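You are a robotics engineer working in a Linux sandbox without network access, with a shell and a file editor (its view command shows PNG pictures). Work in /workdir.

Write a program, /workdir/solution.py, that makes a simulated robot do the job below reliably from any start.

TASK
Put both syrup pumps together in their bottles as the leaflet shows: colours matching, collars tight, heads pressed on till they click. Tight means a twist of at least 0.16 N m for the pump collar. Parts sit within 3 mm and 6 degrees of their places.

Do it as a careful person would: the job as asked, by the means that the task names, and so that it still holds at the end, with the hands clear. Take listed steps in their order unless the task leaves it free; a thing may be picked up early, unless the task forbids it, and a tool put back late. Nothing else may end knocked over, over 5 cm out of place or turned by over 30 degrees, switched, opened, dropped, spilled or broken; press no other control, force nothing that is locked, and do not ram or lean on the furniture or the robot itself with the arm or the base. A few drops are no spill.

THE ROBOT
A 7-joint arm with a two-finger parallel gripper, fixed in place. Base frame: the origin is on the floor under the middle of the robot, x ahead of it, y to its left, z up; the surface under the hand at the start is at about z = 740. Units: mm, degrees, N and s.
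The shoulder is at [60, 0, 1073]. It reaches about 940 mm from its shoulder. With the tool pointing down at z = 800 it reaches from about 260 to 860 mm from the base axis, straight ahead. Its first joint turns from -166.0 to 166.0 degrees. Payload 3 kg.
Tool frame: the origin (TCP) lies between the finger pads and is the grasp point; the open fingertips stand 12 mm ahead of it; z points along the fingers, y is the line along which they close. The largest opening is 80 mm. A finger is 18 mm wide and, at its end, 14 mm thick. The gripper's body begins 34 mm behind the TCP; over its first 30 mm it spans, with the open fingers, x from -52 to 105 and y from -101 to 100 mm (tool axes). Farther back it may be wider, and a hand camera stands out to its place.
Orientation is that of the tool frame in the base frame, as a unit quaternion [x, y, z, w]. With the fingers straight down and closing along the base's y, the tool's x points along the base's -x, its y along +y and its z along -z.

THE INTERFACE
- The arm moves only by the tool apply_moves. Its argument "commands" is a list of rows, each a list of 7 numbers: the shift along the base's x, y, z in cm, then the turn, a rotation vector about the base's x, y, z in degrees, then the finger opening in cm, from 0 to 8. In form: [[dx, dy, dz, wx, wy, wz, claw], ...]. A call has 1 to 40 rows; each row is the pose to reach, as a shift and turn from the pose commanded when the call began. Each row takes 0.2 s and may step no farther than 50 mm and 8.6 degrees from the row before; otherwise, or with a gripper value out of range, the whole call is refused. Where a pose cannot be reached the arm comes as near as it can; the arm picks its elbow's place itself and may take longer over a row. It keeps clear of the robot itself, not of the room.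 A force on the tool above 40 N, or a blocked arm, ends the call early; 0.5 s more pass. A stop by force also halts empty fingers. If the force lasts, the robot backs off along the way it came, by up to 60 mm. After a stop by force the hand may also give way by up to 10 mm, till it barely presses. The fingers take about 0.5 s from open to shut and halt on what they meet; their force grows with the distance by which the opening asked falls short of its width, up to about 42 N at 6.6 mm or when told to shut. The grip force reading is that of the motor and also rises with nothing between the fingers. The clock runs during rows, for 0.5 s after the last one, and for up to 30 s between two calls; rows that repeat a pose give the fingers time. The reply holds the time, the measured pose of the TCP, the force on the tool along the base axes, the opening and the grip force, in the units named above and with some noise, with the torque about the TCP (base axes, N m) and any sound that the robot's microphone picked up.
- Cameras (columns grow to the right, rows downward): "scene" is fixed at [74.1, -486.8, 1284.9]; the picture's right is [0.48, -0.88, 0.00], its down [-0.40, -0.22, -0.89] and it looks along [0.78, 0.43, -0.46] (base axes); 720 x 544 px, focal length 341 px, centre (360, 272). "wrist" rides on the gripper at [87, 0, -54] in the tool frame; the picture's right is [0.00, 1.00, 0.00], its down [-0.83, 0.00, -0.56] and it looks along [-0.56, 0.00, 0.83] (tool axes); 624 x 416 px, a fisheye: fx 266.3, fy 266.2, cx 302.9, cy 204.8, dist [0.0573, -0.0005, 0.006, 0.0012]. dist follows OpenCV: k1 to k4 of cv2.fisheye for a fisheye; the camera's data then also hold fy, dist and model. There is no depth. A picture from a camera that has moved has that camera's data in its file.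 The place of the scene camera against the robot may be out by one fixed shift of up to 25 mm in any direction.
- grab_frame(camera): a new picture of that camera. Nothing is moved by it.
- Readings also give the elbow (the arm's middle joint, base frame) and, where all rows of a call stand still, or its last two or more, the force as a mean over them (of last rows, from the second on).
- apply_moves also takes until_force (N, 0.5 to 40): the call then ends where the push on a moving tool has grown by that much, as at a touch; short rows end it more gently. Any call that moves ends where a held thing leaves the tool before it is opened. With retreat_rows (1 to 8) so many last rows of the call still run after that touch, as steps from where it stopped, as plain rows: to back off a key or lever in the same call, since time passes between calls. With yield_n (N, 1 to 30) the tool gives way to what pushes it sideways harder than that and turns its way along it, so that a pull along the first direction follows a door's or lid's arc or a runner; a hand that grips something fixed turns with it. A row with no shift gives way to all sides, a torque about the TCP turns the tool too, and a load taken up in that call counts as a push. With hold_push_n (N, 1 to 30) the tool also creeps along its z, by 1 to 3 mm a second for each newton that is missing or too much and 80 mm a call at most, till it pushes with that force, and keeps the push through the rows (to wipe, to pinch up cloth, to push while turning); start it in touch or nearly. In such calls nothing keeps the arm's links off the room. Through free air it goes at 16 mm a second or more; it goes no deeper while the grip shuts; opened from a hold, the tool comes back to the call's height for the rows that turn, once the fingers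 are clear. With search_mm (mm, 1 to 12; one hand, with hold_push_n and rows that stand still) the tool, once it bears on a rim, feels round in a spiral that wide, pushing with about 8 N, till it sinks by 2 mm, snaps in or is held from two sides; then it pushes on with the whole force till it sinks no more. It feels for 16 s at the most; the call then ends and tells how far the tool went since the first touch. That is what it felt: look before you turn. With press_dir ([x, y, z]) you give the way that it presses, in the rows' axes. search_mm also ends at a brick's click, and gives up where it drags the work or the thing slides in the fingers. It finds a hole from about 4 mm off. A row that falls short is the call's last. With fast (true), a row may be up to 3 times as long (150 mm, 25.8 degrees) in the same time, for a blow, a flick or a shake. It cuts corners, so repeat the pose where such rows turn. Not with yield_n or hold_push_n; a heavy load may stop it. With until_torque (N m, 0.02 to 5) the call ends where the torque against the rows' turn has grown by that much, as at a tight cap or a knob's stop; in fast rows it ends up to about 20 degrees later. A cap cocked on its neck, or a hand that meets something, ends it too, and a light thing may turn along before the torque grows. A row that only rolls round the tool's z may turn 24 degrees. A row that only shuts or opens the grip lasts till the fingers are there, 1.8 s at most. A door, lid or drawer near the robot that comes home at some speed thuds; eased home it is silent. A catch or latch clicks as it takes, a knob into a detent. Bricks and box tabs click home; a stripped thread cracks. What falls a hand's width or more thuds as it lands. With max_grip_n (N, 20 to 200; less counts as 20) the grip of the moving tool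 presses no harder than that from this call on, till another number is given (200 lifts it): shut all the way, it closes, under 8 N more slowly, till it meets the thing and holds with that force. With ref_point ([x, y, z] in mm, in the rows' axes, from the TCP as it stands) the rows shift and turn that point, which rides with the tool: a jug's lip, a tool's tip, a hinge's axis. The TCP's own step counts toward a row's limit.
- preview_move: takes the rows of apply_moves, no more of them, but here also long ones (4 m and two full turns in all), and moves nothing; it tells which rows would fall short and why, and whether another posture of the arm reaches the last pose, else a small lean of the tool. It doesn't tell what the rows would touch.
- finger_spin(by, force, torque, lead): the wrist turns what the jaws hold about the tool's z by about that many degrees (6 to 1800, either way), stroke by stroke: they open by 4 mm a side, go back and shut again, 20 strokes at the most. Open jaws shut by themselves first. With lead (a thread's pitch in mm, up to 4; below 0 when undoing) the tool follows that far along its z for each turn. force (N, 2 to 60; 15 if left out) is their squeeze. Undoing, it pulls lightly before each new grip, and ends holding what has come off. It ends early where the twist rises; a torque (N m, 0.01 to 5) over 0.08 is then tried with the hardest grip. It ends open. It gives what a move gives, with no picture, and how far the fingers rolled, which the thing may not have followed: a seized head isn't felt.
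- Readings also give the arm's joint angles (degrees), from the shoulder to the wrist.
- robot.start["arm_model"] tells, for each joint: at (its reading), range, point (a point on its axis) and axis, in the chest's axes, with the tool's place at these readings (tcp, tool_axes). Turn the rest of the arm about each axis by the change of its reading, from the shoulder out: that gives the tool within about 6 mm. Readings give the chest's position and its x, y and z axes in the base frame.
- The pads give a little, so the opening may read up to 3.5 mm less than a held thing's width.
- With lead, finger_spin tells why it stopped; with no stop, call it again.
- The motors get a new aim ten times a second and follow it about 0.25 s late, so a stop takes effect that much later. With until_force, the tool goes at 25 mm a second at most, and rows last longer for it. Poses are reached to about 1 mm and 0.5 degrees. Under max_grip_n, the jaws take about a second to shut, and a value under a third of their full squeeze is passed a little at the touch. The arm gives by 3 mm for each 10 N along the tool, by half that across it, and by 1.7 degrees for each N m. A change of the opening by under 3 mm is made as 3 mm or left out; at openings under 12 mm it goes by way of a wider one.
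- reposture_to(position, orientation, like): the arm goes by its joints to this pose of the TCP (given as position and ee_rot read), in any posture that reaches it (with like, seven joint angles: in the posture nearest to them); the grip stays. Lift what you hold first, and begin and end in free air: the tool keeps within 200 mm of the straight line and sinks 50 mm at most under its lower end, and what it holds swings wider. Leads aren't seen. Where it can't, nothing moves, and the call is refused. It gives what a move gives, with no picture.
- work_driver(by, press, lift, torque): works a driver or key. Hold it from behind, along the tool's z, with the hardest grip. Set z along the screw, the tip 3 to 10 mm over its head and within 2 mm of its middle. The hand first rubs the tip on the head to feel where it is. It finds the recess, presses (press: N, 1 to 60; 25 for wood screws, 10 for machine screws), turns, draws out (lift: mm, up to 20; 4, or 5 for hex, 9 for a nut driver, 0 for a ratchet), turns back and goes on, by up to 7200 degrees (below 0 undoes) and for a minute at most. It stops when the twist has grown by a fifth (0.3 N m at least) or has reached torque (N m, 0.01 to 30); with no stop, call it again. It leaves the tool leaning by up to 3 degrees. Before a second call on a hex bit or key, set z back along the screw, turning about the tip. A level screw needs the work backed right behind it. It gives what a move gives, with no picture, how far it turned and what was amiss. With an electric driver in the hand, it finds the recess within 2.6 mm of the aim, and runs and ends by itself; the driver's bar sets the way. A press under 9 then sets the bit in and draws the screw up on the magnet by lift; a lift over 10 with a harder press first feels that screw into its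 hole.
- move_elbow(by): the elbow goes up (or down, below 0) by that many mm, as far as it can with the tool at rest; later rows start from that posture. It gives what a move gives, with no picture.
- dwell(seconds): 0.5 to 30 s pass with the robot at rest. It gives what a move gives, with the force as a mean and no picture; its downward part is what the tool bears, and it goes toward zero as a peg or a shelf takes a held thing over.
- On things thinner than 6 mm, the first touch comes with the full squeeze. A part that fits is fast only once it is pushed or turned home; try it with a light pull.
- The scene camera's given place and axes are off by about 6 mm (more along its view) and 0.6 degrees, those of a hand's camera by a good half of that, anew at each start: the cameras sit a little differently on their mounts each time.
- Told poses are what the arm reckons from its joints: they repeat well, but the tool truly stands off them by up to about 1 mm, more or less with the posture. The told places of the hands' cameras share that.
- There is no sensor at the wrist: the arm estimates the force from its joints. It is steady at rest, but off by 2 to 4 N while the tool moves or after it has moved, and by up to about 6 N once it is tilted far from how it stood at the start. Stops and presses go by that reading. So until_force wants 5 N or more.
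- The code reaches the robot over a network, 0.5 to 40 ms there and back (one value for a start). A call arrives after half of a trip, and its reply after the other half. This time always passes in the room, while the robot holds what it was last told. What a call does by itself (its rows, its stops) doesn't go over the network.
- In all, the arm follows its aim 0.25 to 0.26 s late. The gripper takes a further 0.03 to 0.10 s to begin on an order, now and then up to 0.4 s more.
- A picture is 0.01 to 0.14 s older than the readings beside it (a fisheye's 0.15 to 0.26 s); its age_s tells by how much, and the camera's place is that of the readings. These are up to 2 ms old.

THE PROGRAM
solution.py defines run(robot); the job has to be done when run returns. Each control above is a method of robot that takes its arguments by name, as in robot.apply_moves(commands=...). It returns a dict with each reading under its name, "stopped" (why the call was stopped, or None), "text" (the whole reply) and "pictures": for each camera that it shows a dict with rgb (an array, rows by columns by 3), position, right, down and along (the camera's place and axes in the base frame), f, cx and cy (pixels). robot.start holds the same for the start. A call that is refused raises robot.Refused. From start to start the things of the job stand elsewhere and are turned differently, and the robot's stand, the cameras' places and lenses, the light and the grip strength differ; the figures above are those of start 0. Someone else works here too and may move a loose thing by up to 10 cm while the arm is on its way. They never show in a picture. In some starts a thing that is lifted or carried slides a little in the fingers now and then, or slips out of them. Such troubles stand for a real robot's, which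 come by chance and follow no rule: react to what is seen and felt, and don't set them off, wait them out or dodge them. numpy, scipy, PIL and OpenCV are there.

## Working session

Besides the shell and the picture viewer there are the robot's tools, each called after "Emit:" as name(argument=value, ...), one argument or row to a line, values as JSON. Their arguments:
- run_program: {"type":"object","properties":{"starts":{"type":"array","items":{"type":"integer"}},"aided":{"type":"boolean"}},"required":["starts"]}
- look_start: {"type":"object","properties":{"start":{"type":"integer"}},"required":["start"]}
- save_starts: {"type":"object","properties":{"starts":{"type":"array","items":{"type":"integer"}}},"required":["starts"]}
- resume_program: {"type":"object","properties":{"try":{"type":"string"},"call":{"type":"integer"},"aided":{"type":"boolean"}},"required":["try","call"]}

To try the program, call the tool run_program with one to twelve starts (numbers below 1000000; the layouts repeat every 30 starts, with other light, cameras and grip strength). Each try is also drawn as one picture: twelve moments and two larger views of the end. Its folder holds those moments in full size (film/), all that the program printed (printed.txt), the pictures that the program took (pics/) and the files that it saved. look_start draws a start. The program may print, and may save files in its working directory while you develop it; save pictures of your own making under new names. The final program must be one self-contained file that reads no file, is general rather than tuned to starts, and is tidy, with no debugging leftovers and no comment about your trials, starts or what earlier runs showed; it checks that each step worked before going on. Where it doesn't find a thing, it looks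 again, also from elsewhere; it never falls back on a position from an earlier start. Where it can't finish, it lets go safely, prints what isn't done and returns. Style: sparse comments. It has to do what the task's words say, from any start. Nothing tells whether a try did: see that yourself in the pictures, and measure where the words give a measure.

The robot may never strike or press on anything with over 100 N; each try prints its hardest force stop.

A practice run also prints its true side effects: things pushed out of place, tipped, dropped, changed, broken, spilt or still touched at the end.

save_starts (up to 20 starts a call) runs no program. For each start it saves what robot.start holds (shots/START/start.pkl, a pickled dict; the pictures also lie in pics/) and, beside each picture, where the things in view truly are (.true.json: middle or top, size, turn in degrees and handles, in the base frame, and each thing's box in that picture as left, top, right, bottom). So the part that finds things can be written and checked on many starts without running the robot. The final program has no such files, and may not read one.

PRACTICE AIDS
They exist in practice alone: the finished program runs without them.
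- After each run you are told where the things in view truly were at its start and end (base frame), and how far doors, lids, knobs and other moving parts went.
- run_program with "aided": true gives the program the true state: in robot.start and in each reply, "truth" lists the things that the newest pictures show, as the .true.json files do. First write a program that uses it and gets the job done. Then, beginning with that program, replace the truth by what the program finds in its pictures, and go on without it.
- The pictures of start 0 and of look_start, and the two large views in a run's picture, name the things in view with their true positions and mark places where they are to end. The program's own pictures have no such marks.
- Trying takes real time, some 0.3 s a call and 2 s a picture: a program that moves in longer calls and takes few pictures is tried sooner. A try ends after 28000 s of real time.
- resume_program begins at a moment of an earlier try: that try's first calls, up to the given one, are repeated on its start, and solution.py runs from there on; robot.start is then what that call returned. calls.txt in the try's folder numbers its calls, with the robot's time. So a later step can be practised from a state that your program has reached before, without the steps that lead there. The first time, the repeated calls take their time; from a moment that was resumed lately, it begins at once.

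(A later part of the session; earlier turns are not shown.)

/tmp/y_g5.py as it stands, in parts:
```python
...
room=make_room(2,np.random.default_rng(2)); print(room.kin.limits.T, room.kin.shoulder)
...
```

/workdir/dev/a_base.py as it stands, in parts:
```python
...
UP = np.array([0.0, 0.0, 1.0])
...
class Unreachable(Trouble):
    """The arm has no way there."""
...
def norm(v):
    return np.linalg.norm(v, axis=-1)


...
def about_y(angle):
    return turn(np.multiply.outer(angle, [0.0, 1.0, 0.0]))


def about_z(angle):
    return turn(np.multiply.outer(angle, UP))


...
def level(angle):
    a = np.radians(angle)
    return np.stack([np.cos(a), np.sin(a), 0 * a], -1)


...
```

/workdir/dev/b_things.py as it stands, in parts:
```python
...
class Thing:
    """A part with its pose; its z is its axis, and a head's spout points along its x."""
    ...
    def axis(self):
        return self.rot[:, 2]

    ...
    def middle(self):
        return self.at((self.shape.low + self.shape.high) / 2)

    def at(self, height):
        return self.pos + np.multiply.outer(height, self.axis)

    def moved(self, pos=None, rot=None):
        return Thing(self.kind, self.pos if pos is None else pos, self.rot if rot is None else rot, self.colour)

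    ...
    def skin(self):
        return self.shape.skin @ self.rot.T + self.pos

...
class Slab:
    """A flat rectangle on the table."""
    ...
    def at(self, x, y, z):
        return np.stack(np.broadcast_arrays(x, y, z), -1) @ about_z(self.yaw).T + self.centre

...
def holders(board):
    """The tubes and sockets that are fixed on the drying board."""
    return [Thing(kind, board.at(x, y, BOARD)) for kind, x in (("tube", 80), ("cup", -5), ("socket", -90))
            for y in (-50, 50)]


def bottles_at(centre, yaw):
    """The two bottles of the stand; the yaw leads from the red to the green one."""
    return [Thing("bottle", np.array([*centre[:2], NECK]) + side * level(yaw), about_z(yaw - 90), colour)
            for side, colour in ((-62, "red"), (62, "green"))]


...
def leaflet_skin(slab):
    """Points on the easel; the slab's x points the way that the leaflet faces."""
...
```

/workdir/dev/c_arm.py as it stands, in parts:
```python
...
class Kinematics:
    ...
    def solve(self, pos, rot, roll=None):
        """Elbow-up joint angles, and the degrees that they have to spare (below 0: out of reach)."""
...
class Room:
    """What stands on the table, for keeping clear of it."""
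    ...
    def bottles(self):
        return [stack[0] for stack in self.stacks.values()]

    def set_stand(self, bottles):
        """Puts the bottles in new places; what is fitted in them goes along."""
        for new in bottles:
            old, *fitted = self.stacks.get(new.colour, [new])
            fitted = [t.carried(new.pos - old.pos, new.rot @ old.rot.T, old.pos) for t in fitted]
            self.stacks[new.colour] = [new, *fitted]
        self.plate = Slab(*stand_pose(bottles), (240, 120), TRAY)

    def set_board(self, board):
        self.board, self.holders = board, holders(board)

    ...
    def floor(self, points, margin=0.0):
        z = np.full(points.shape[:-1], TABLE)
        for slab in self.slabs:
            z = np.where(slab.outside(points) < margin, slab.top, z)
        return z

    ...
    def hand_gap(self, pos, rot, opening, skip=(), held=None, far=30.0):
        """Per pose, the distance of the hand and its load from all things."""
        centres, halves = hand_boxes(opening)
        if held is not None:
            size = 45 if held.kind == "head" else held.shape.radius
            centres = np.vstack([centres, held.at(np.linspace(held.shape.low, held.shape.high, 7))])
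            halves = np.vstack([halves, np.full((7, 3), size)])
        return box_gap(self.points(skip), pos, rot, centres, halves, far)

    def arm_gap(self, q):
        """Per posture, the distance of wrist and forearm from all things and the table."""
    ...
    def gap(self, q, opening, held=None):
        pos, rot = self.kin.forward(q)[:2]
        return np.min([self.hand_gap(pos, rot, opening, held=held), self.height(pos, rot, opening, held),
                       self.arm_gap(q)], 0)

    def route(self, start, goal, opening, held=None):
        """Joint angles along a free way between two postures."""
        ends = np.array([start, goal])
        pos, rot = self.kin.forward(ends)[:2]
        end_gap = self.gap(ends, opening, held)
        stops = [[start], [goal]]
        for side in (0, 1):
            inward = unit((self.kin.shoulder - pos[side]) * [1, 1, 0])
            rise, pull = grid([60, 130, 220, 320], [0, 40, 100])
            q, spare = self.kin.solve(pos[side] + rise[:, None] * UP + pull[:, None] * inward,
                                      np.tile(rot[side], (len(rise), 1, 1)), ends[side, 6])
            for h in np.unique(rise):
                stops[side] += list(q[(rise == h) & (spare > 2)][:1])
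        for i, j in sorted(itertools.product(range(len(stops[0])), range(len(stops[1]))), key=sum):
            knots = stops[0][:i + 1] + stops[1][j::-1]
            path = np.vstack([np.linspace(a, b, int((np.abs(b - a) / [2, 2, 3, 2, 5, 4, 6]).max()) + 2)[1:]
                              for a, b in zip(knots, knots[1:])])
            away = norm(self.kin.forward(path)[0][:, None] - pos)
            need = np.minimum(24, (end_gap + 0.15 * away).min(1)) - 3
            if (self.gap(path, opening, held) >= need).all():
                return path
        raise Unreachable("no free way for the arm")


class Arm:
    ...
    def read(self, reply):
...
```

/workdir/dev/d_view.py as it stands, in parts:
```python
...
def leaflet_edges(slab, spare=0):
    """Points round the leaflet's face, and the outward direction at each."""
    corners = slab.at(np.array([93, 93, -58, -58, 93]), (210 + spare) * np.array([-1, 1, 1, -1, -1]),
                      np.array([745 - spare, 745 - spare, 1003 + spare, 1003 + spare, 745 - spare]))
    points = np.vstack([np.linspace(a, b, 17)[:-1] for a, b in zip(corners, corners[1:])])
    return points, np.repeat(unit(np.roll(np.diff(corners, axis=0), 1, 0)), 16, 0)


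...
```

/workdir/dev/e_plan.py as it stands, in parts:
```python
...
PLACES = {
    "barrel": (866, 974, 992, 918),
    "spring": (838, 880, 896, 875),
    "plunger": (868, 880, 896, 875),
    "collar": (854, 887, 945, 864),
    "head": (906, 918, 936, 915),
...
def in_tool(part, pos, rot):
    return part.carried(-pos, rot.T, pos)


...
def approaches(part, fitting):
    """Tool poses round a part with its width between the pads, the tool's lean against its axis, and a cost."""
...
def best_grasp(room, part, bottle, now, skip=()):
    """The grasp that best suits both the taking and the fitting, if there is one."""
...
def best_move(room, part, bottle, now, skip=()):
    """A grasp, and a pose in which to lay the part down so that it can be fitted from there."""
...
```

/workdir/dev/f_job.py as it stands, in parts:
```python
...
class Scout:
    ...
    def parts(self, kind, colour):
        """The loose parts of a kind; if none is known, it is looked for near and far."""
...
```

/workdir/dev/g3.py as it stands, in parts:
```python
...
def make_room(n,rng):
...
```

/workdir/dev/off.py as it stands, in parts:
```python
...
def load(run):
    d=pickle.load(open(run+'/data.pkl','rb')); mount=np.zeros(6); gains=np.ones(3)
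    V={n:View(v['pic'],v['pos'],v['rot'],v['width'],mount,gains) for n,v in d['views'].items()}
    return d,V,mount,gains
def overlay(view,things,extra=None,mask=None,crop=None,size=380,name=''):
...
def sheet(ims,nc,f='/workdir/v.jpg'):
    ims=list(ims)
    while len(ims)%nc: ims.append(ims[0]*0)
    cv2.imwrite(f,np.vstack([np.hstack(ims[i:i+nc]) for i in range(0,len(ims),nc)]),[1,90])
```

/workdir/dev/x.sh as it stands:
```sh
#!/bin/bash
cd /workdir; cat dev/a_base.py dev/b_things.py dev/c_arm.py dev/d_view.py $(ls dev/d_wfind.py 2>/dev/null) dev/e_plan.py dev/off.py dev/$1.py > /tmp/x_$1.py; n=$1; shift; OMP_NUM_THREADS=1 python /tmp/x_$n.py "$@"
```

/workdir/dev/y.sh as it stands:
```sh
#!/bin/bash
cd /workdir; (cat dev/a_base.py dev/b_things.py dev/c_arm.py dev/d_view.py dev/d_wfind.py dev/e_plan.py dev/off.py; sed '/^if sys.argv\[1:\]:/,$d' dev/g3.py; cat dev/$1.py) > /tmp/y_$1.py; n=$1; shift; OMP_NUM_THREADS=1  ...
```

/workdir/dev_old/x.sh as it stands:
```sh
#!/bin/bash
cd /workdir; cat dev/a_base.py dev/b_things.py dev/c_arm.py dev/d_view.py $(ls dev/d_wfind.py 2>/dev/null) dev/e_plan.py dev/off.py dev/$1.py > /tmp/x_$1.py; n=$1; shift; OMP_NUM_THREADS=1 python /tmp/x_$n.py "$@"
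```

View /workdir/v.jpg

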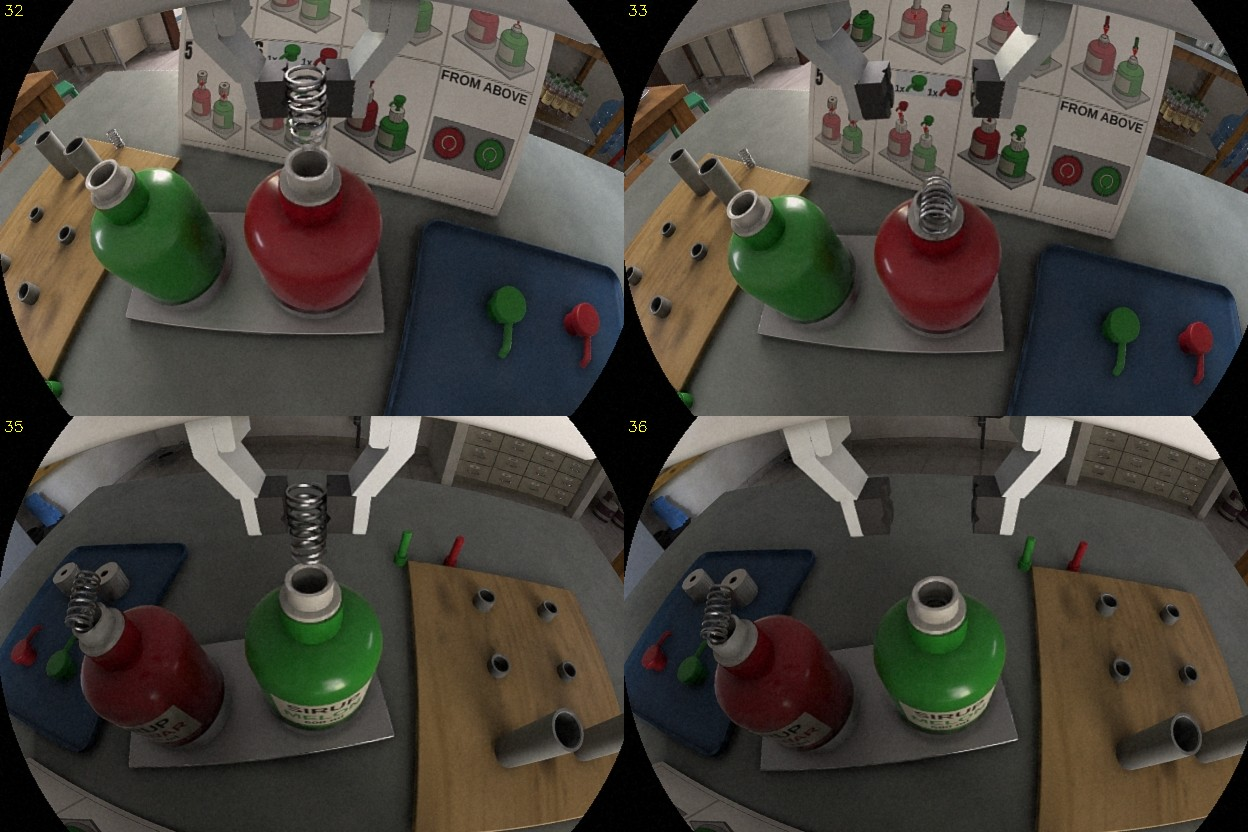

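```bash
cd /workdir && cat >> dev/off.py <<'E'
def room_of(d,V,mount,gains,k=0,loose=True):
    r=d['rooms'][k]; mount[:]=r['mount']; gains[:]=r['gains']; room=Room(d['start'])
    room.set_stand(bottles_at(*r['stand'])); room.set_board(Slab(*r['board'])); room.tray=Slab(*r['tray']); room.leaflet=Slab(*r['leaflet'])
    if loose: room.loose=[Thing(*t) for t in r['loose']]
    return room
def truths(d,i,kind): return [t for t in d['views'][i]['truth'] if kind in t['name']]
E
grep -n "judge" runs/012_start7/log.txt | grep barrel | cut -c1-160
cat > dev/t6.py <<'E'
d,V,mount,gains=load('runs/012_start7'); room=room_of(d,V,mount,gains)
print(truths(d,26,'barrel'))
p=Thing('barrel',[0,0,0],about_z(-128)@about_y(96)); p=p.moved(np.array([536,-388,761.])-p.middle)
sheet([overlay(V[i],[],crop=(p.middle,110),size=400,name=str(i)) for i in (10,11,12,13,26,27)],3)
E
dev/x.sh t6
```

```text
78:     judge barrel [ 661.2 -245.8  760.5] [-8.6 -5.   1. ] 0.91 1.79
80:     judge barrel [ 661.2 -245.8  760.5] [-8.6 -5.   1. ] 0.91 1.78
148:     judge barrel [ 532.7 -390.9  760.7] [-6.1 -7.8 -1.2] 0.57 1.30
155:     judge barrel [ 546.  -374.   762.8] [-6.1 -7.8 -1. ] 0.54 0.99
156:     judge barrel [591.6 -28.3 755.3] [ 7.8 -6.1  1.5] 0.41 0.62
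163:     judge barrel [572.8 -45.5 767.4] [ 9.7 -1.8 -1.5] 0.34 0.55
164:     judge barrel [ 524.8 -385.9  764.5] [5.4 8.4 0.5] 0.42 0.64
171:     judge barrel [ 543.8 -376.9  763. ] [-6.1 -7.8 -1. ] 0.50 1.03
[{'name': 'pump barrel', 'centre': [543.0, 101.0, 819.0], 'size': [32.0, 32.0, 122.0], 'yaw': -98.0, 'tilt': 0, 'foot_top_z': [758.0, 880.0]}, {'name': 'pump barrel', 'centre': [536.0, -388.0, 761.0], 'size': [32.0, 32.0, 122.0], 'yaw': -38.0, 'tilt': 96, 'foot_top_z': [738.0, 784.0]}]
```

View /workdir/v.jpg

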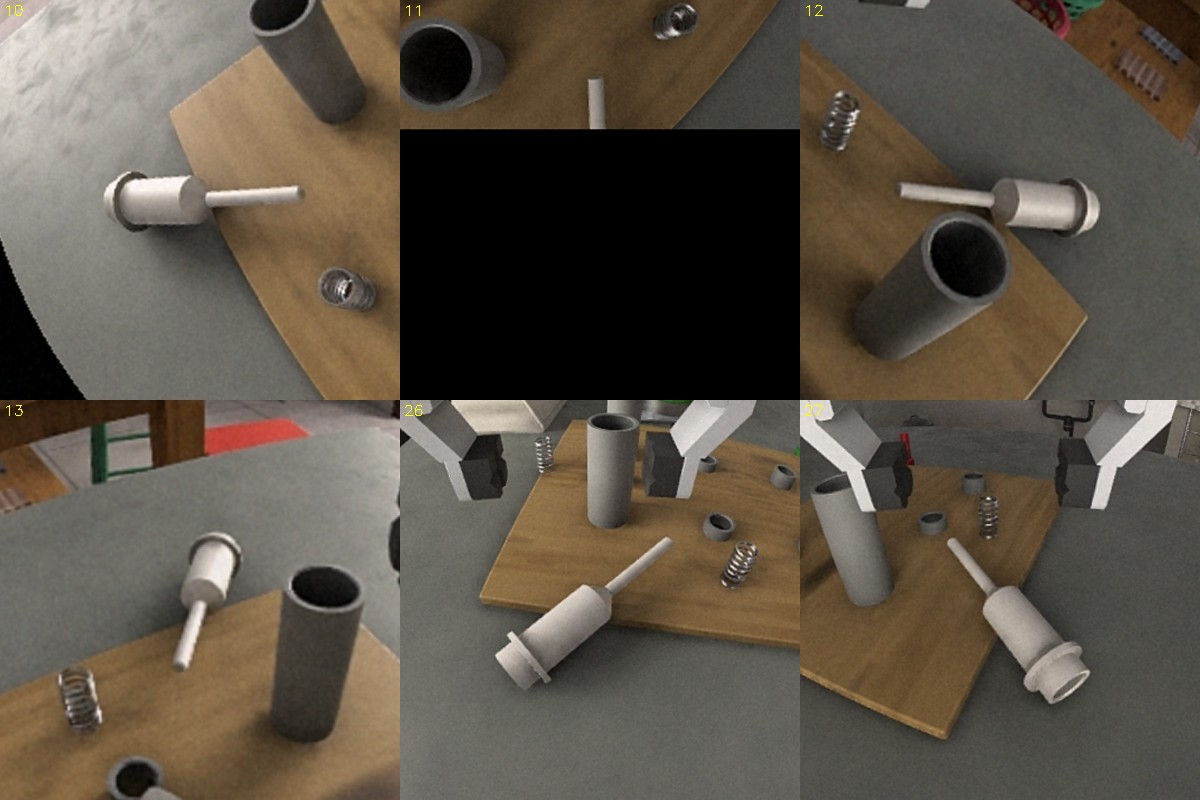

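```bash
cd /workdir && cat > dev/t6.py <<'E'
d,V,mount,gains=load('runs/012_start7'); room=room_of(d,V,mount,gains)
ims=[]
for i in (32,35):
    v=V[i]; ims.append(overlay(v,[],crop=(v.pos+v.rot@[0,0,12],26),size=400,name=str(i)))
for i,c in ((32,'red'),(35,'green'),(36,'green')):
    ims.append(overlay(V[i],[],crop=(room.stacks[c][0].pos+[0,0,12],22),size=400,name=str(i)))
ims.append(overlay(V[31],[],crop=(np.array([619.5,-348.5,764]),26),size=400,name='31'))
sheet(ims,3)
E
dev/x.sh t6
```

```text
(no output)
```

View /workdir/v.jpg

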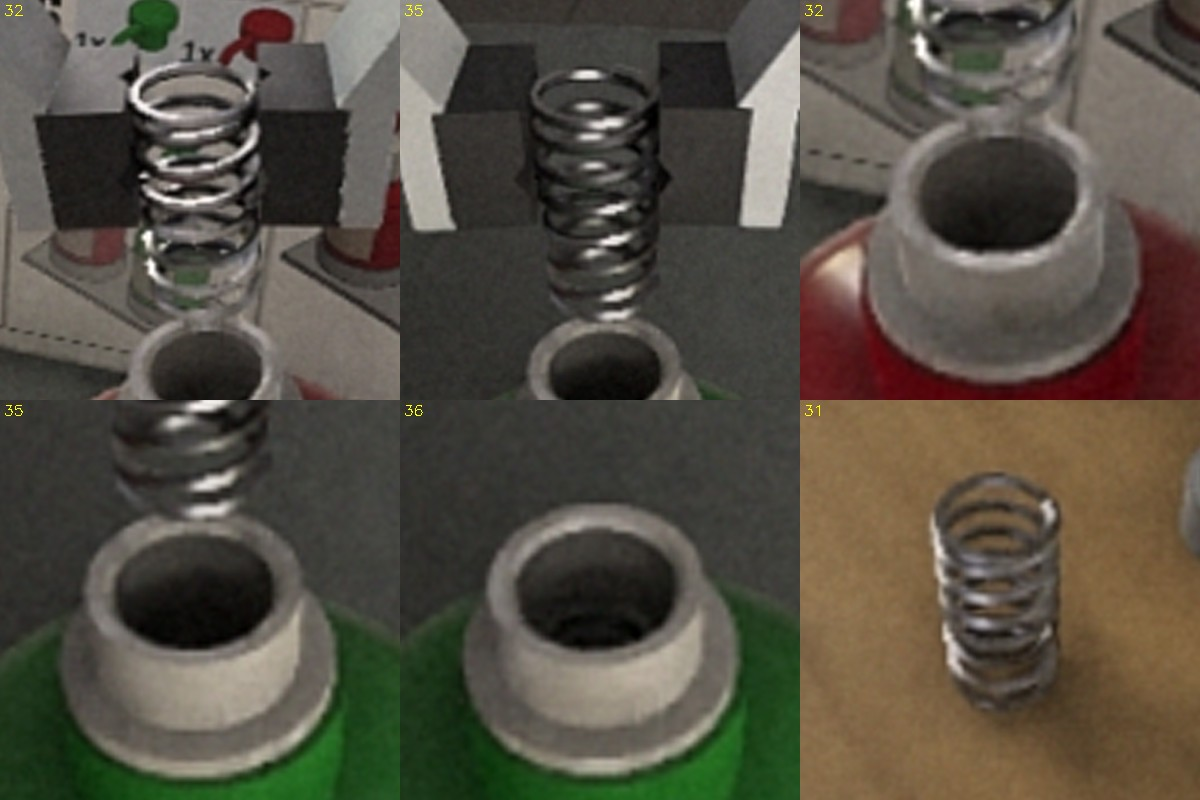

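```bash
cd /workdir && grep -v "judge\|  rows\|travel planned\|  view\|posture" runs/012_start0/log.txt | cut -c1-170 | head -90
```

```text
stand 0.8 [654.9  64.9] 336.0
slab blue 0.8 [610.7 335.8] 0.0
slab wood 0.8 [ 625.7 -254.2] 0.0
board [np.float32(0.22), np.float32(0.14), np.float32(0.52), np.float32(0.11)]
leaflet 0.5
mount [-58.2  -8.2  31.3  -2.5   1.    2.4] (np.float32(0.8364324), np.float64(0.9971890372445558))
board [np.float32(0.77)]
found red head [538.9 380.1 756. ] [ 0.  0. 10.] 1.50 err [-1.1  0.4  0. ] tilt 0 yaw 90.0
found green head [539.4 280.6 756. ] [ 0.  0. 10.] 1.55 err [-0.6  0.9  0. ] tilt 0 yaw 90.0
found collar [669.4 280.3 760.5] [ 0.  0. 10.] 1.65 err [-0.6  0.3  0.5] tilt 0 yaw 90.0
found collar [669.4 380.5 760.5] [ 0.  0. 10.] 1.65 err [-0.6  0.5  0.5] tilt 0 yaw 90.0
found barrel [ 580.1 -287.8  760.3] [-5.9  8.   1. ] 1.56 err [-0.9  0.2 -0.7] tilt 85 yaw -145.0
found barrel [ 580.1 -287.8  760.3] [-5.9  8.   1. ] 1.56 err [-0.9  0.2 -0.7] tilt 85 yaw -145.0
found red plunger [ 685.9 -159.9  773.8] [ 0.  0. 10.] 1.78 err [-1.1  0.1 -0.2] tilt 0 yaw 178.0
found green plunger [ 764.7 -261.7  773.8] [ 0.  0. 10.] 1.76 err [-1.3  0.3 -0.2] tilt 0 yaw -46.0
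found spring [ 631.3 -247.   764. ] [ 0.  0. 10.] 1.61 err [-0.7  0.   0. ] tilt 0 yaw -24.0
found spring [ 521.2 -228.   764. ] [ 0.  0. 10.] 1.49 err [-0.8  0.   0. ] tilt 0 yaw 158.0
## barrel red 98.7 call 39
  grasp barrel cost 22.1 lean 85.0 h -14.1 open 31.6 [ 389.4 -250.7  762.3] [-3.1 -0.2 -9.5] [ 1.3 -9.9 -0.2]
  MOVE [ 593.  -305.5  766.1] 7.0 [ 392.4 -304.5  757.4]
  before grasp [ 0.7  0.1 -0.1] [0.1 0.1 0.2] 0.83 0.63 err [-0.2  0.3 -0.8] tilt 85 yaw -145.0
  held [59.  -0.1 35.6] [9.1 0.  4.2] 5.9
TROUBLE no free way for the arm
## barrel red 137.3 call 56
  grasp barrel cost 22.5 lean 85.0 h -14.1 open 31.6 [ 389.4 -250.7  762.3] [-3.1 -0.2 -9.5] [ 1.3 -9.9 -0.2]
  MOVE [ 593.  -305.5  766.1] 7.0 [ 392.4 -304.5  757.4]
  before grasp [ 1.4  1.6 -0.1] [ 0.   0.  -0.2] 0.87 1.00 err [-0.6  0.7  0.2] tilt 85 yaw -145.0
  held [58.2  0.7 36.2] [9.  0.  4.3] 5.9
TROUBLE no free way for the arm
found barrel [ 581.4 -286.   760.5] [-5.7  8.1  0.9] 1.47 err [-0.6  1.   0.5] tilt 85 yaw -145.0
## barrel red 169.6 call 71
  grasp barrel cost 23.7 lean -85.0 h -20.1 open 31.6 [ 413.  -270.1  762.2] [-1.8  2.5 -9.5] [8.  6.  0.1]
  MOVE [ 594.1 -303.9  766. ] 7.0 [ 372.2 -295.3  757.3]
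  before grasp [ 0.2 -0.  -0. ] [0.1 0.1 0.1] 0.84 1.00 err [-0.4  1.   0.5] tilt 85 yaw -145.0
  held [59.2  0.3 35.7] [ 9.1 -0.   4.2] 5.9
found barrel [ 390.2 -282.   751.2] [8.2 5.6 1. ] 1.64 err [-0.8  1.   0.2] tilt 85 yaw 124.0
  grasp barrel cost 21.5 lean 90.0 h -12.7 open 41.6 [ 407.8 -268.9  757.7] [-1.1  0.9 -9.9] [ 0.8 -9.9 -1. ]
  MOVE [ 355.8 -305.8  757.2] 7.0 [ 413.4 -344.4  757.5]
  before grasp [ 0.2 -0.1 -0. ] [ 0.  -0.   0.4] 0.92 1.00 err [-0.6  0.8  0.1] tilt 85 yaw 124.0
  held [71.   0.1 52.8] [8.6 0.  5. ] 5.7
found barrel [ 410.7 -301.8  750.7] [-0.7  9.9  1.1] 1.71 err [-0.3  1.2 -0.3] tilt 85 yaw -177.0
  grasp barrel cost 22.1 lean 90.0 h -12.6 open 41.6 [ 408.7 -268.   757.8] [-1.1  1.  -9.9] [ 0.7 -9.9 -1.1]
  before grasp [-0.3 -0.6  0.1] [-0.  -0.  -0.3] 0.76 0.94 err [-0.5  0.7 -0.3] tilt 85 yaw -177.0
  held [-12.6   0.8   3.9] [-10.  -0.  -0.] 21.8
  in hand [ 0.   0.  -0.4] [-0.   0.6  0.1] 0.90 err [-0.9  1.1 -0.3] tilt 1 yaw 149.0
  stack [0. 0. 0.] 0.00 0.00
  lowered to 916.2 [ 4.  -0.8  0.6] 21.8
  inspect barrel [ 0.4 -0.   0.2] [-0.  0. -0.] 0.61 0.28 err [-1.   0.3  0.2] tilt 0 yaw -176.0
## barrel green 274.2 call 119
found barrel [ 548.3 -367.1  760.4] [8.9 4.4 0.8] 1.62 err [-0.7  0.9 -0.6] tilt 85 yaw 116.0
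  grasp barrel cost 10.9 lean 55.0 h 19.0 open 41.6 [ 607.3 -338.1  766. ] [-4.5 -2.2 -8.6] [-7.8 -3.8  5. ]
  before grasp [-0.3 -0.4  0.1] [ 0.  -0.1  0.2] 0.94 0.97 err [-1.   0.5 -0.5] tilt 85 yaw 116.0
  held [15.9 -0.  10.8] [-8.2 -0.  -5.8] 22.2
  in hand [ 0.1 -0.1 -0.2] [ 0.4 -0.4 -0.6] 0.92 err [-0.7  0.6 -0.8] tilt 1 yaw 169.0
  stack [0. 0. 0.] 0.00 0.00
  lowered to 865.8 [ 2.4 -0.2  3.4] 22.2
  inspect barrel [ 0.3 -0.1 -0.2] [ 0. -0. -0.] 0.87 0.45 err [-0.5  1.1 -0.2] tilt 0 yaw 170.0
## spring red 329.5 call 143
  grasp spring cost 1.6 lean 0.0 h 29.0 open 33.4 [ 631.3 -247.   778. ] [  0.   0. -10.] [ 1.7 -9.8  0. ]
  before grasp [-0.1 -0.5  0. ] [0. 0. 0.] 0.74 1.00 err [-0.8 -0.5  0. ] tilt 0 yaw -24.0
  held [-0.5 -0.1 29. ] [  0.   0. -10.] 14.7
  in hand [0.6 0.2 0.2] [-0.2  0.2 -0. ] 0.64 err [-0.1 -0.6 -0.3] tilt 0 yaw 0.0
  stack [ 0.5 -0.7  0. ] 0.73 0.60
  lowered to 862.6 [ 0.5 -1.1  2.2] 14.7
  inspect spring [0. 0. 0.] [0. 0. 0.] 0.00 0.00 err [-1.3  0.4  0. ] tilt 0 yaw 0.0
  inspect spring [0. 0. 6.] [0. 0. 0.] 0.00 0.00 
  inspect spring [-0.1  0.1 16.2] [-0.  -0.1  0. ] 0.31 0.37 
  inspect spring [ 0.1 -0.1 17. ] [ 0.1  0.  -0. ] 0.33 0.37 
  inspect spring [-0.  -0.  26.1] [ 0. -0.  0.] 0.08 0.54 
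  inspect spring [-0. -0. 34.] [ 0. -0.  0.] 0.06 0.68 
  inspect spring [-0.3 -0.1 44. ] [ 0.1 -0.2 -0. ] 0.11 1.00 
## spring green 351.5 call 157
TROUBLE there is no way to take the spring
## spring green 361.0 call 159
found spring [ 521.4 -227.5  764. ] [ 0.  0. 10.] 1.54 err [-0.6  0.5  0. ] tilt 0 yaw 158.0
TROUBLE there is no way to take the spring
## spring green 393.7 call 175
found spring [ 521.3 -227.9  764. ] [ 0.  0. 10.] 1.78 err [-0.7  0.1  0. ] tilt 0 yaw 158.0
TROUBLE there is no way to take the spring
## spring green 426.1 call 189
found spring [ 521.1 -227.7  764. ] [ 0.  0. 10.] 1.65 err [-0.9  0.3  0. ] tilt 0 yaw 158.0
TROUBLE there is no way to take the spring
## spring green 460.2 call 203
found spring [ 521.4 -228.   764. ] [ 0.  0. 10.] 1.47 err [-0.6 -0.   0. ] tilt 0 yaw 158.0
TROUBLE there is no way to take the spring
## spring green 494.7 call 217
found spring [ 521.2 -227.7  764. ] [ 0.  0. 10.] 1.59 err [-0.8  0.3  0. ] tilt 0 yaw 158.0
TROUBLE there is no way to take the spring
```

```bash
cd /workdir && cat > dev/t6.py <<'E'
d,V,mount,gains=load('runs/012_start0'); room=room_of(d,V,mount,gains)
print(room.leaflet.centre,room.leaflet.yaw,room.board.centre,room.board.yaw,[h.pos for h in room.holders[:2]], truths(d,3,'leaflet'))
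sp=room.loose[-1]; room.loose=[t for t in room.loose if t.kind!='barrel' and (t.kind!='spring' or t is sp)]
pos,rot,width,lean,cost=approaches(sp,True)
g=room.hand_gap(pos,rot,width[0]+8,[sp],far=8.); ok=g>1
print(len(pos),ok.sum())
q,spare=room.kin.solve(pos[ok],rot[ok]); ag=room.arm_gap(q)
for i in np.argsort(-ag)[:12]: print(pos[ok][i],rot[ok][i][:,2]*10,rot[ok][i][:,0]*10,lean[ok][i],'gap',g[ok][i],'spare',spare[i],'arm',ag[i],q[i])
n=len(d['views']); print(n)
sheet([overlay(V[i],room.things,leaflet_edges(room.leaflet)[0],name=str(i)) for i in (3,10,12,n-1)],2)
E
dev/x.sh t6
```

```text
[347.2  31.2   0. ] 359.8341525085938 [ 621.9 -261.     0. ] 179.33666112588074 [array([ 542.5, -210. ,  749. ]), array([ 541.4, -310. ,  749. ])] []
5328 0
71
```

View /workdir/v.jpg

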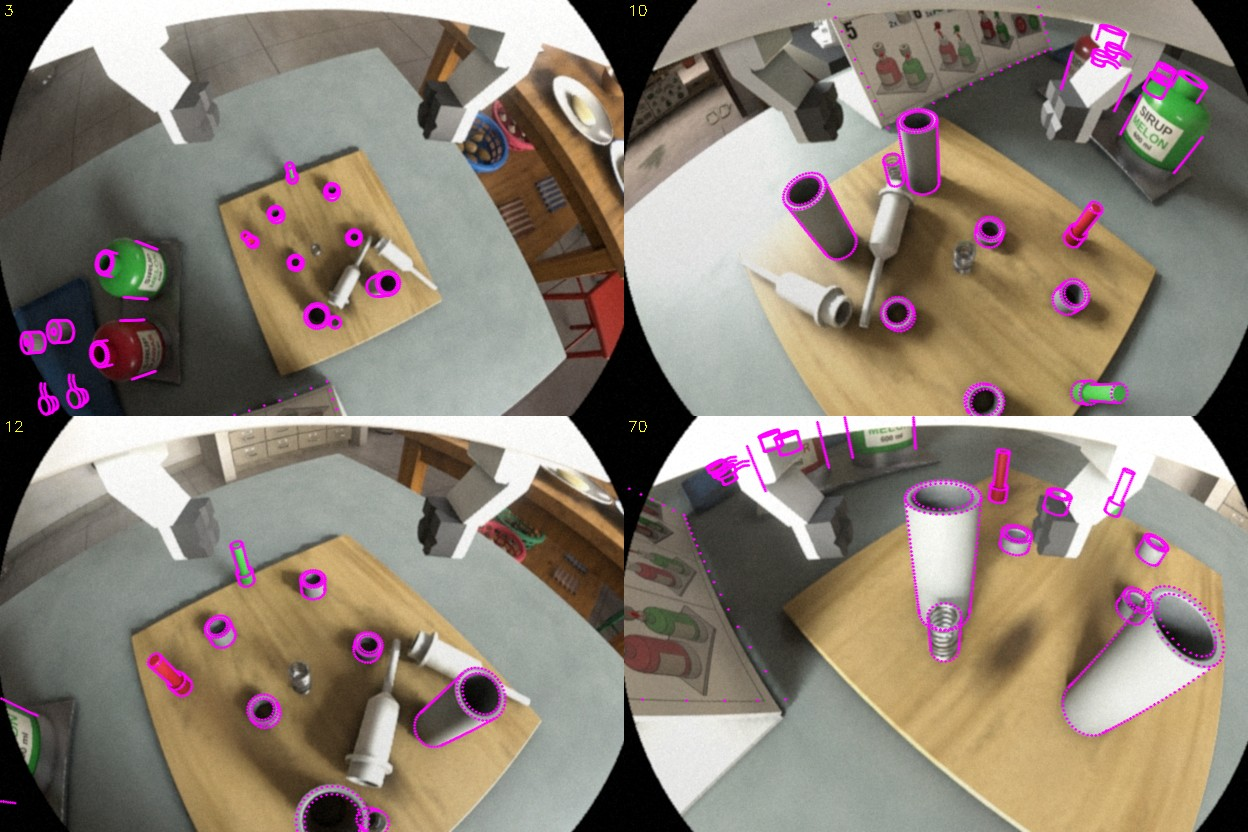

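```bash
cd /workdir && grep -n -B6 -A3 "no free way" runs/012_start0/log.txt | cut -c1-200 | head -12; cat > dev/t6.py <<'E'
d,V,mount,gains=load('runs/012_start0'); room=room_of(d,V,mount,gains)
b=room.loose[4]; room.loose.pop(5); q=np.array([0,20,0,100,0,60,0.])
t=time.time(); g,e=best_move(room,b,room.bottles[0],q); print(time.time()-t)
room.loose.remove(b); held=in_tool(b,g.pos,g.rot)
qs,sp=room.kin.solve(np.array([g.pos+70*UP,e.pos+45*UP]),np.array([g.rot,e.rot])); print(qs,sp,room.gap(qs,6,held),room.arm_gap(qs), e.rot)
try: print(len(room.route(qs[0],qs[1],6,held)))
except Exception as x: print(x)
for rise in (0,60,130,220):
    qq,sp=room.kin.solve(np.array([g.pos+(70+rise)*UP,e.pos+(45+rise)*UP]),np.array([g.rot,e.rot]))
    p=np.linspace(qq[0],qq[1],12); print(sp,room.gap(p,6,held),room.arm_gap(p))
E
dev/x.sh t6
```

```text
100-  before grasp [ 0.7  0.1 -0.1] [0.1 0.1 0.2] 0.83 0.63 err [-0.2  0.3 -0.8] tilt 85 yaw -145.0
101-  rows 2  [ 603.1 -318.4  793.8] off [-0.3  0.1  0.2] F [ 2.  -0.8  2.4] w 24.6 t 114.2  
102-  rows 12 {'until_force': 9} [ 594.2 -305.3  765.5] off [ 0.5  0.  -0.6] F [ 1.2 -1.9  1.9] w 24.6 t 117.1  
103-  rows 2  [ 594.2 -305.3  765.6] off [ 0.4  0.  -0.3] F [ 1.2 -2.   1.9] w 5.9 t 118.2  
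104-  held [59.  -0.1 35.6] [9.1 0.  4.2] 5.9
105-  rows 4  [ 593.8 -305.7  835.7] off [-0.1 -0.4 -0.1] F [ 1.3  0.1 -0.1] w 5.9 t 119.6  
106:TROUBLE no free way for the arm
107-  rows 2  [ 593.8 -304.6  810.6] off [ 0.1  0.7 -0.5] F [-0.2  0.3  0.3] w 5.9 t 121.1  
108-  travel planned [-33.  49.   0.  82.  11.  79.  16.] got [-24.  49. -12.  82.  19.  80.  11.] gap [85.6]
109-  rows 8 {'until_force': 8} [ 593.4 -305.3  780. ] off [-0.3  0.  -0.1] F [0.8 0.1 0.7] w 5.9 t 123.3  
--
129-  before grasp [ 1.4  1.6 -0.1] [ 0.   0.  -0.2] 0.87 1.00 err [-0.6  0.7  0.2] tilt 85 yaw -145.0
  grasp barrel cost 22.5 lean 85.0 h -14.085587909710338 open 31.6 [ 389.4 -250.7  762.3] [-3.1 -0.2 -9.5] [ 1.3 -9.9 -0.2]
5.624140024185181
[[-33.1  46.    0.   82.7  10.6  80.5  16.4]
 [-48.1  25.    0.1 127.4  21.4  55.3  19.4]] [52.7 46.6] [-0.8 12.4] [105.7  79.6] [[-0.1  1.  -0.1]
 [ 0.9  0.1  0.5]
 [ 0.5  0.  -0.9]]
no free way for the arm
[52.7 46.6] [ -0.8  -1.9 -14.5 -15.  -15.1  -2.2   3.9   8.5   4.4   0.6   6.6  12.4] [105.7  96.1  88.1  81.8  77.2  74.9  75.2  78.   83.6  84.2  81.8  79.6]
[52.3 45.8] [30.  30.  28.7 26.9 23.5 21.3 19.9 30.  30.  27.8 22.1 15.1] [157.6 150.3 144.1 139.1 135.3 132.9 132.1 132.9 135.7 140.7 142.9 131.5]
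[49.4 47. ] [30.  30.  30.  30.  30.  30.  30.  30.  30.  30.  30.  22.1] [206.8 217.1 212.7 208.9 205.8 203.5 202.1 201.6 202.3 192.7 182.4 166.9]
[41.  51.7] [30. 30. 30. 30. 30. 30. 30. 30. 30. 30. 30. 30.] [219.5 231.6 242.9 253.7 251.3 235.  219.7 205.7 193.5 183.5 174.7 165.1]
```

```bash
cd /workdir && python - <<'E'
import re
def sub(f,a,b,n=1):
    s=open(f).read(); assert s.count(a)>=1,(f,a); open(f,'w').write(s.replace(a,b) if n==0 else s.replace(a,b,n))
sub('dev/c_arm.py','''            size = 45 if held.kind == "head" else held.shape.radius
            centres = np.vstack([centres, held.at(np.linspace(held.shape.low, held.shape.high, 7))])
            halves = np.vstack([halves, np.full((7, 3), size)])
''','''            radius, height = np.array([(r, h) for r, a, b in held.shape.solid
                                       for h in np.linspace(a, b, int((b - a) / 12) + 2)]).T
            centres = np.vstack([centres, held.at(height)])
            halves = np.vstack([halves, np.outer(radius + 28 * (held.kind == "head"), np.ones(3))])
''')
sub('dev/c_arm.py','''        for i, j in sorted(itertools.product(range(len(stops[0])), range(len(stops[1]))), key=sum):
''','''        best = (-np.inf, None)
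        for i, j in sorted(itertools.product(range(len(stops[0])), range(len(stops[1]))), key=sum):
''')
sub('dev/c_arm.py','''            need = np.minimum(24, (end_gap + 0.15 * away).min(1)) - 3
            if (self.gap(path, opening, held) >= need).all():
                return path
        raise Unreachable("no free way for the arm")
''','''            gap = self.gap(path, opening, held)
            slack = (gap - np.minimum(24, (end_gap + 0.15 * away).min(1))).min()
            if slack > -3:
                return path
            if (gap > np.minimum(8, (end_gap + 0.05 * away).min(1)) - 3).all() and slack > best[0] + 1:
                best = (slack, path)
        if best[1] is None:
            raise Unreachable("no free way for the arm")
        return best[1]
''')
E
cat > dev/g7.py <<'E'
# random scatter test of the planner: y.sh g7 seed count
rng=np.random.default_rng(int(sys.argv[1])); q=np.array([0,20,0,100,0,60,0.]); stat={}
def scatter(room,rng):
    room.loose=[]
    for k,x in (('barrel',80),('spring',-5),('plunger',-90)):
        for y,col in ((-50,'red'),(50,'green')):
            while True:
                c=room.board.at(x,y,0.)+level(rng.uniform(0,360))*rng.uniform(25,115)
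                ly=k=='barrel' or rng.random()<0.25
                p=Thing(k,[0,0,0],about_z(rng.uniform(0,360))@about_y({'barrel':85,'spring':90,'plunger':93}[k]) if ly else None,col if k=='plunger' else None); p=p.moved(c-p.middle)
                sk=p.skin(); p=p.moved(p.pos+UP*(room.floor(sk)-sk[:,2]).max())
                if not ly and np.ptp(room.floor(sk))>0: continue
                if KDTree(np.vstack([x.skin()[:,:2] for x in room.things]+[leaflet_skin(room.leaflet)[:,:2]])).query(p.skin()[:,:2])[0].min()>4 and all(norm((p.middle-h.pos)[:2])>20 for h in room.holders): break
            room.loose.append(p)
for it in range(int(sys.argv[2])):
    n=rng.choice([i for i in range(30) if i!=19]); room=make_room(n,rng); scatter(room,rng); o='%2d'%n
    for kind,colour in list(itertools.product(PLACES,('red','green')))[:6]:
        t=time.time(); parts=[p for p in room.loose if p.kind==kind and p.colour in(None,colour)]; b=room.stacks[colour][0]
        G=[(best_grasp(room,p,b,q),p) for p in parts]; G=[x for x in G if x[0]]
        if G:
            gr,p=min(G,key=lambda x:x[0].cost); o+=' %s%2d/%3d'%(kind[0],gr.cost,gr.lean); r='ok'
        else:
            M=[(best_move(room,p,b,q),p) for p in parts]; M=[x for x in M if x[0]]
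            if M: (gr,e),p=M[0]; o+=' MOVE%d,%d'%(gr.cost,e.cost); r='move'
            else:
                p=parts[0]; r='fail'; o+=' FAIL'+kind[0]+str(((p.middle-room.board.centre)@about_z(room.board.yaw))[:2].round())+'r%d'%norm(p.middle[:2])+'LS'[int(p.axis[2]>.7)]
                pickle.dump((room,p,b),open('/tmp/fail_%s_%d_%s.pkl'%(sys.argv[1],it,kind),'wb'))
        stat[kind,r]=stat.get((kind,r),0)+1
        room.loose.remove(p); room.stacks[colour].append(Thing(kind,[*b.pos[:2],PLACES[kind][0]],b.rot))
        if time.time()-t>8: o+='(%ds)'%(time.time()-t)
    if 'FAIL' in o or 'MOVE' in o or 's)' in o: print(it,o,flush=True)
print(stat)
E
sed -i 's/^VERB=.*/VERB="-v" in sys.argv/' dev/g3.py; sed -i 's/^  q=np.array(\[0,20,0,100,0,60,0.\])/&/' dev/g3.py
(timeout 550 dev/y.sh g7 1 25 > /tmp/o1.txt 2>&1 &) ; sleep 1; timeout 550 dev/y.sh g7 2 25 > /tmp/o2.txt 2>&1; sleep 20; cat /tmp/o1.txt /tmp/o2.txt
```

```text
0 13 b20/ 55 MOVE8,0 s 0/ -5 s 1/ -5 p 0/  0 p11/-75
1  6 b 7/ 60 MOVE2,0 s 0/  0 s 1/  0 p 0/  0 p 0/  0
3 11 b15/-80 MOVE5,0 s 1/ -5 s12/-80 p 0/  0 p 0/  0
7  8 b14/ 85 FAILb[122. -21.]r843L s 0/  0 s 0/  0 p 0/  0 p11/ 65
8 13 b10/-70 MOVE13,0 s 2/-15 s 7/ 15 p 0/  0 p 0/  0
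9  1 b12/ 60 b14/ 60 s 0/  0 s 0/  0 MOVE5,0 p13/-75
10 21 MOVE7,0 b23/ 90 s 6/  5 s 9/ 60 p 0/  0 p 0/  0
14  5 b10/ 55 MOVE4,0 s 0/  0 s 0/  0 p 2/ 15 p20/ 90
16 28 b16/ 80 b21/-90 s 0/  0 s 8/ 60 p 0/  0 MOVE5,0
20 14 b16/-90 MOVE17,0 s 0/  0 s 1/ -5 p 0/  0 p 0/  0
22 18 b10/ 70 b11/ 55 s 4/-20 s 6/-25 FAILp[-179. -123.]r854L FAILp[-152.   73.]r862L
23  7 b13/ 70 FAILb[162. -87.]r476L s 0/  0 s 1/  0 p 0/  0 p15/ 90
24 24 b19/ 80 MOVE6,0 s 0/  0 s 2/ -5 p16/-75 p 0/  0
{('barrel', 'ok'): 40, ('barrel', 'move'): 8, ('spring', 'ok'): 50, ('plunger', 'ok'): 46, ('barrel', 'fail'): 2, ('plunger', 'move'): 2, ('plunger', 'fail'): 2}
0 25 b14/ 80 MOVE9,0 s 0/  0 s12/ 60 p 0/  0 p 0/  0
1  6 b16/ 55 MOVE11,0 s 1/  0 s 1/  0 p 0/  0 p 0/  0
3 21 b14/-85 MOVE20,0 s 3/-20 s13/ 80 p 0/  0 p 0/  0
4 15 MOVE5,0(8s) b23/ 60 s10/ 75 FAILs[-76. -94.]r765L p16/-90 p 0/  0
8 13 MOVE4,0 MOVE9,0 s 0/ -5 s 1/-10 p 0/  0 p 0/  0
9 23 b 8/ 60 b14/-85 s14/ 80 FAILs[55. 36.]r671L p 0/  0 p 0/  0
11  9 b10/ 55 MOVE9,0 s 0/  0 s11/ 15 p 2/ 15 p 0/  0
13  2 b15/ 85 MOVE12,0 s 0/  0 s 0/  0 p 0/  5 p13/ 70
14  9 b 7/ 60 b12/ 55 s 0/  0 s 0/  0 MOVE7,0 p 0/  0
16 14 b 7/ 55 MOVE17,0 s 0/ -5 s 1/ -5 p 0/  0 p 0/  5
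17 15 MOVE7,0 FAILb[  80. -153.]r596L s 3/  0 s 4/-30 p 2/ 15 p 0/  5
19  8 b14/ 75 MOVE19,0 s 0/  0 s 2/  0 p 0/  0 p 0/  0
21 20 b20/ 55 MOVE4,0 s 0/  0 s 0/  0 p 0/  0 p10/ 75
22  8 b12/ 75 FAILb[185.  45.]r923L s 1/  0 s 2/  0 p 0/  0 p 0/  0
24 15 b14/ 75 MOVE6,0 s 0/  0 s10/ 10 p 0/  0 p 0/  0
{('barrel', 'ok'): 35, ('barrel', 'move'): 13, ('spring', 'ok'): 48, ('plunger', 'ok'): 49, ('spring', 'fail'): 2, ('plunger', 'move'): 1, ('barrel', 'fail'): 2}
```

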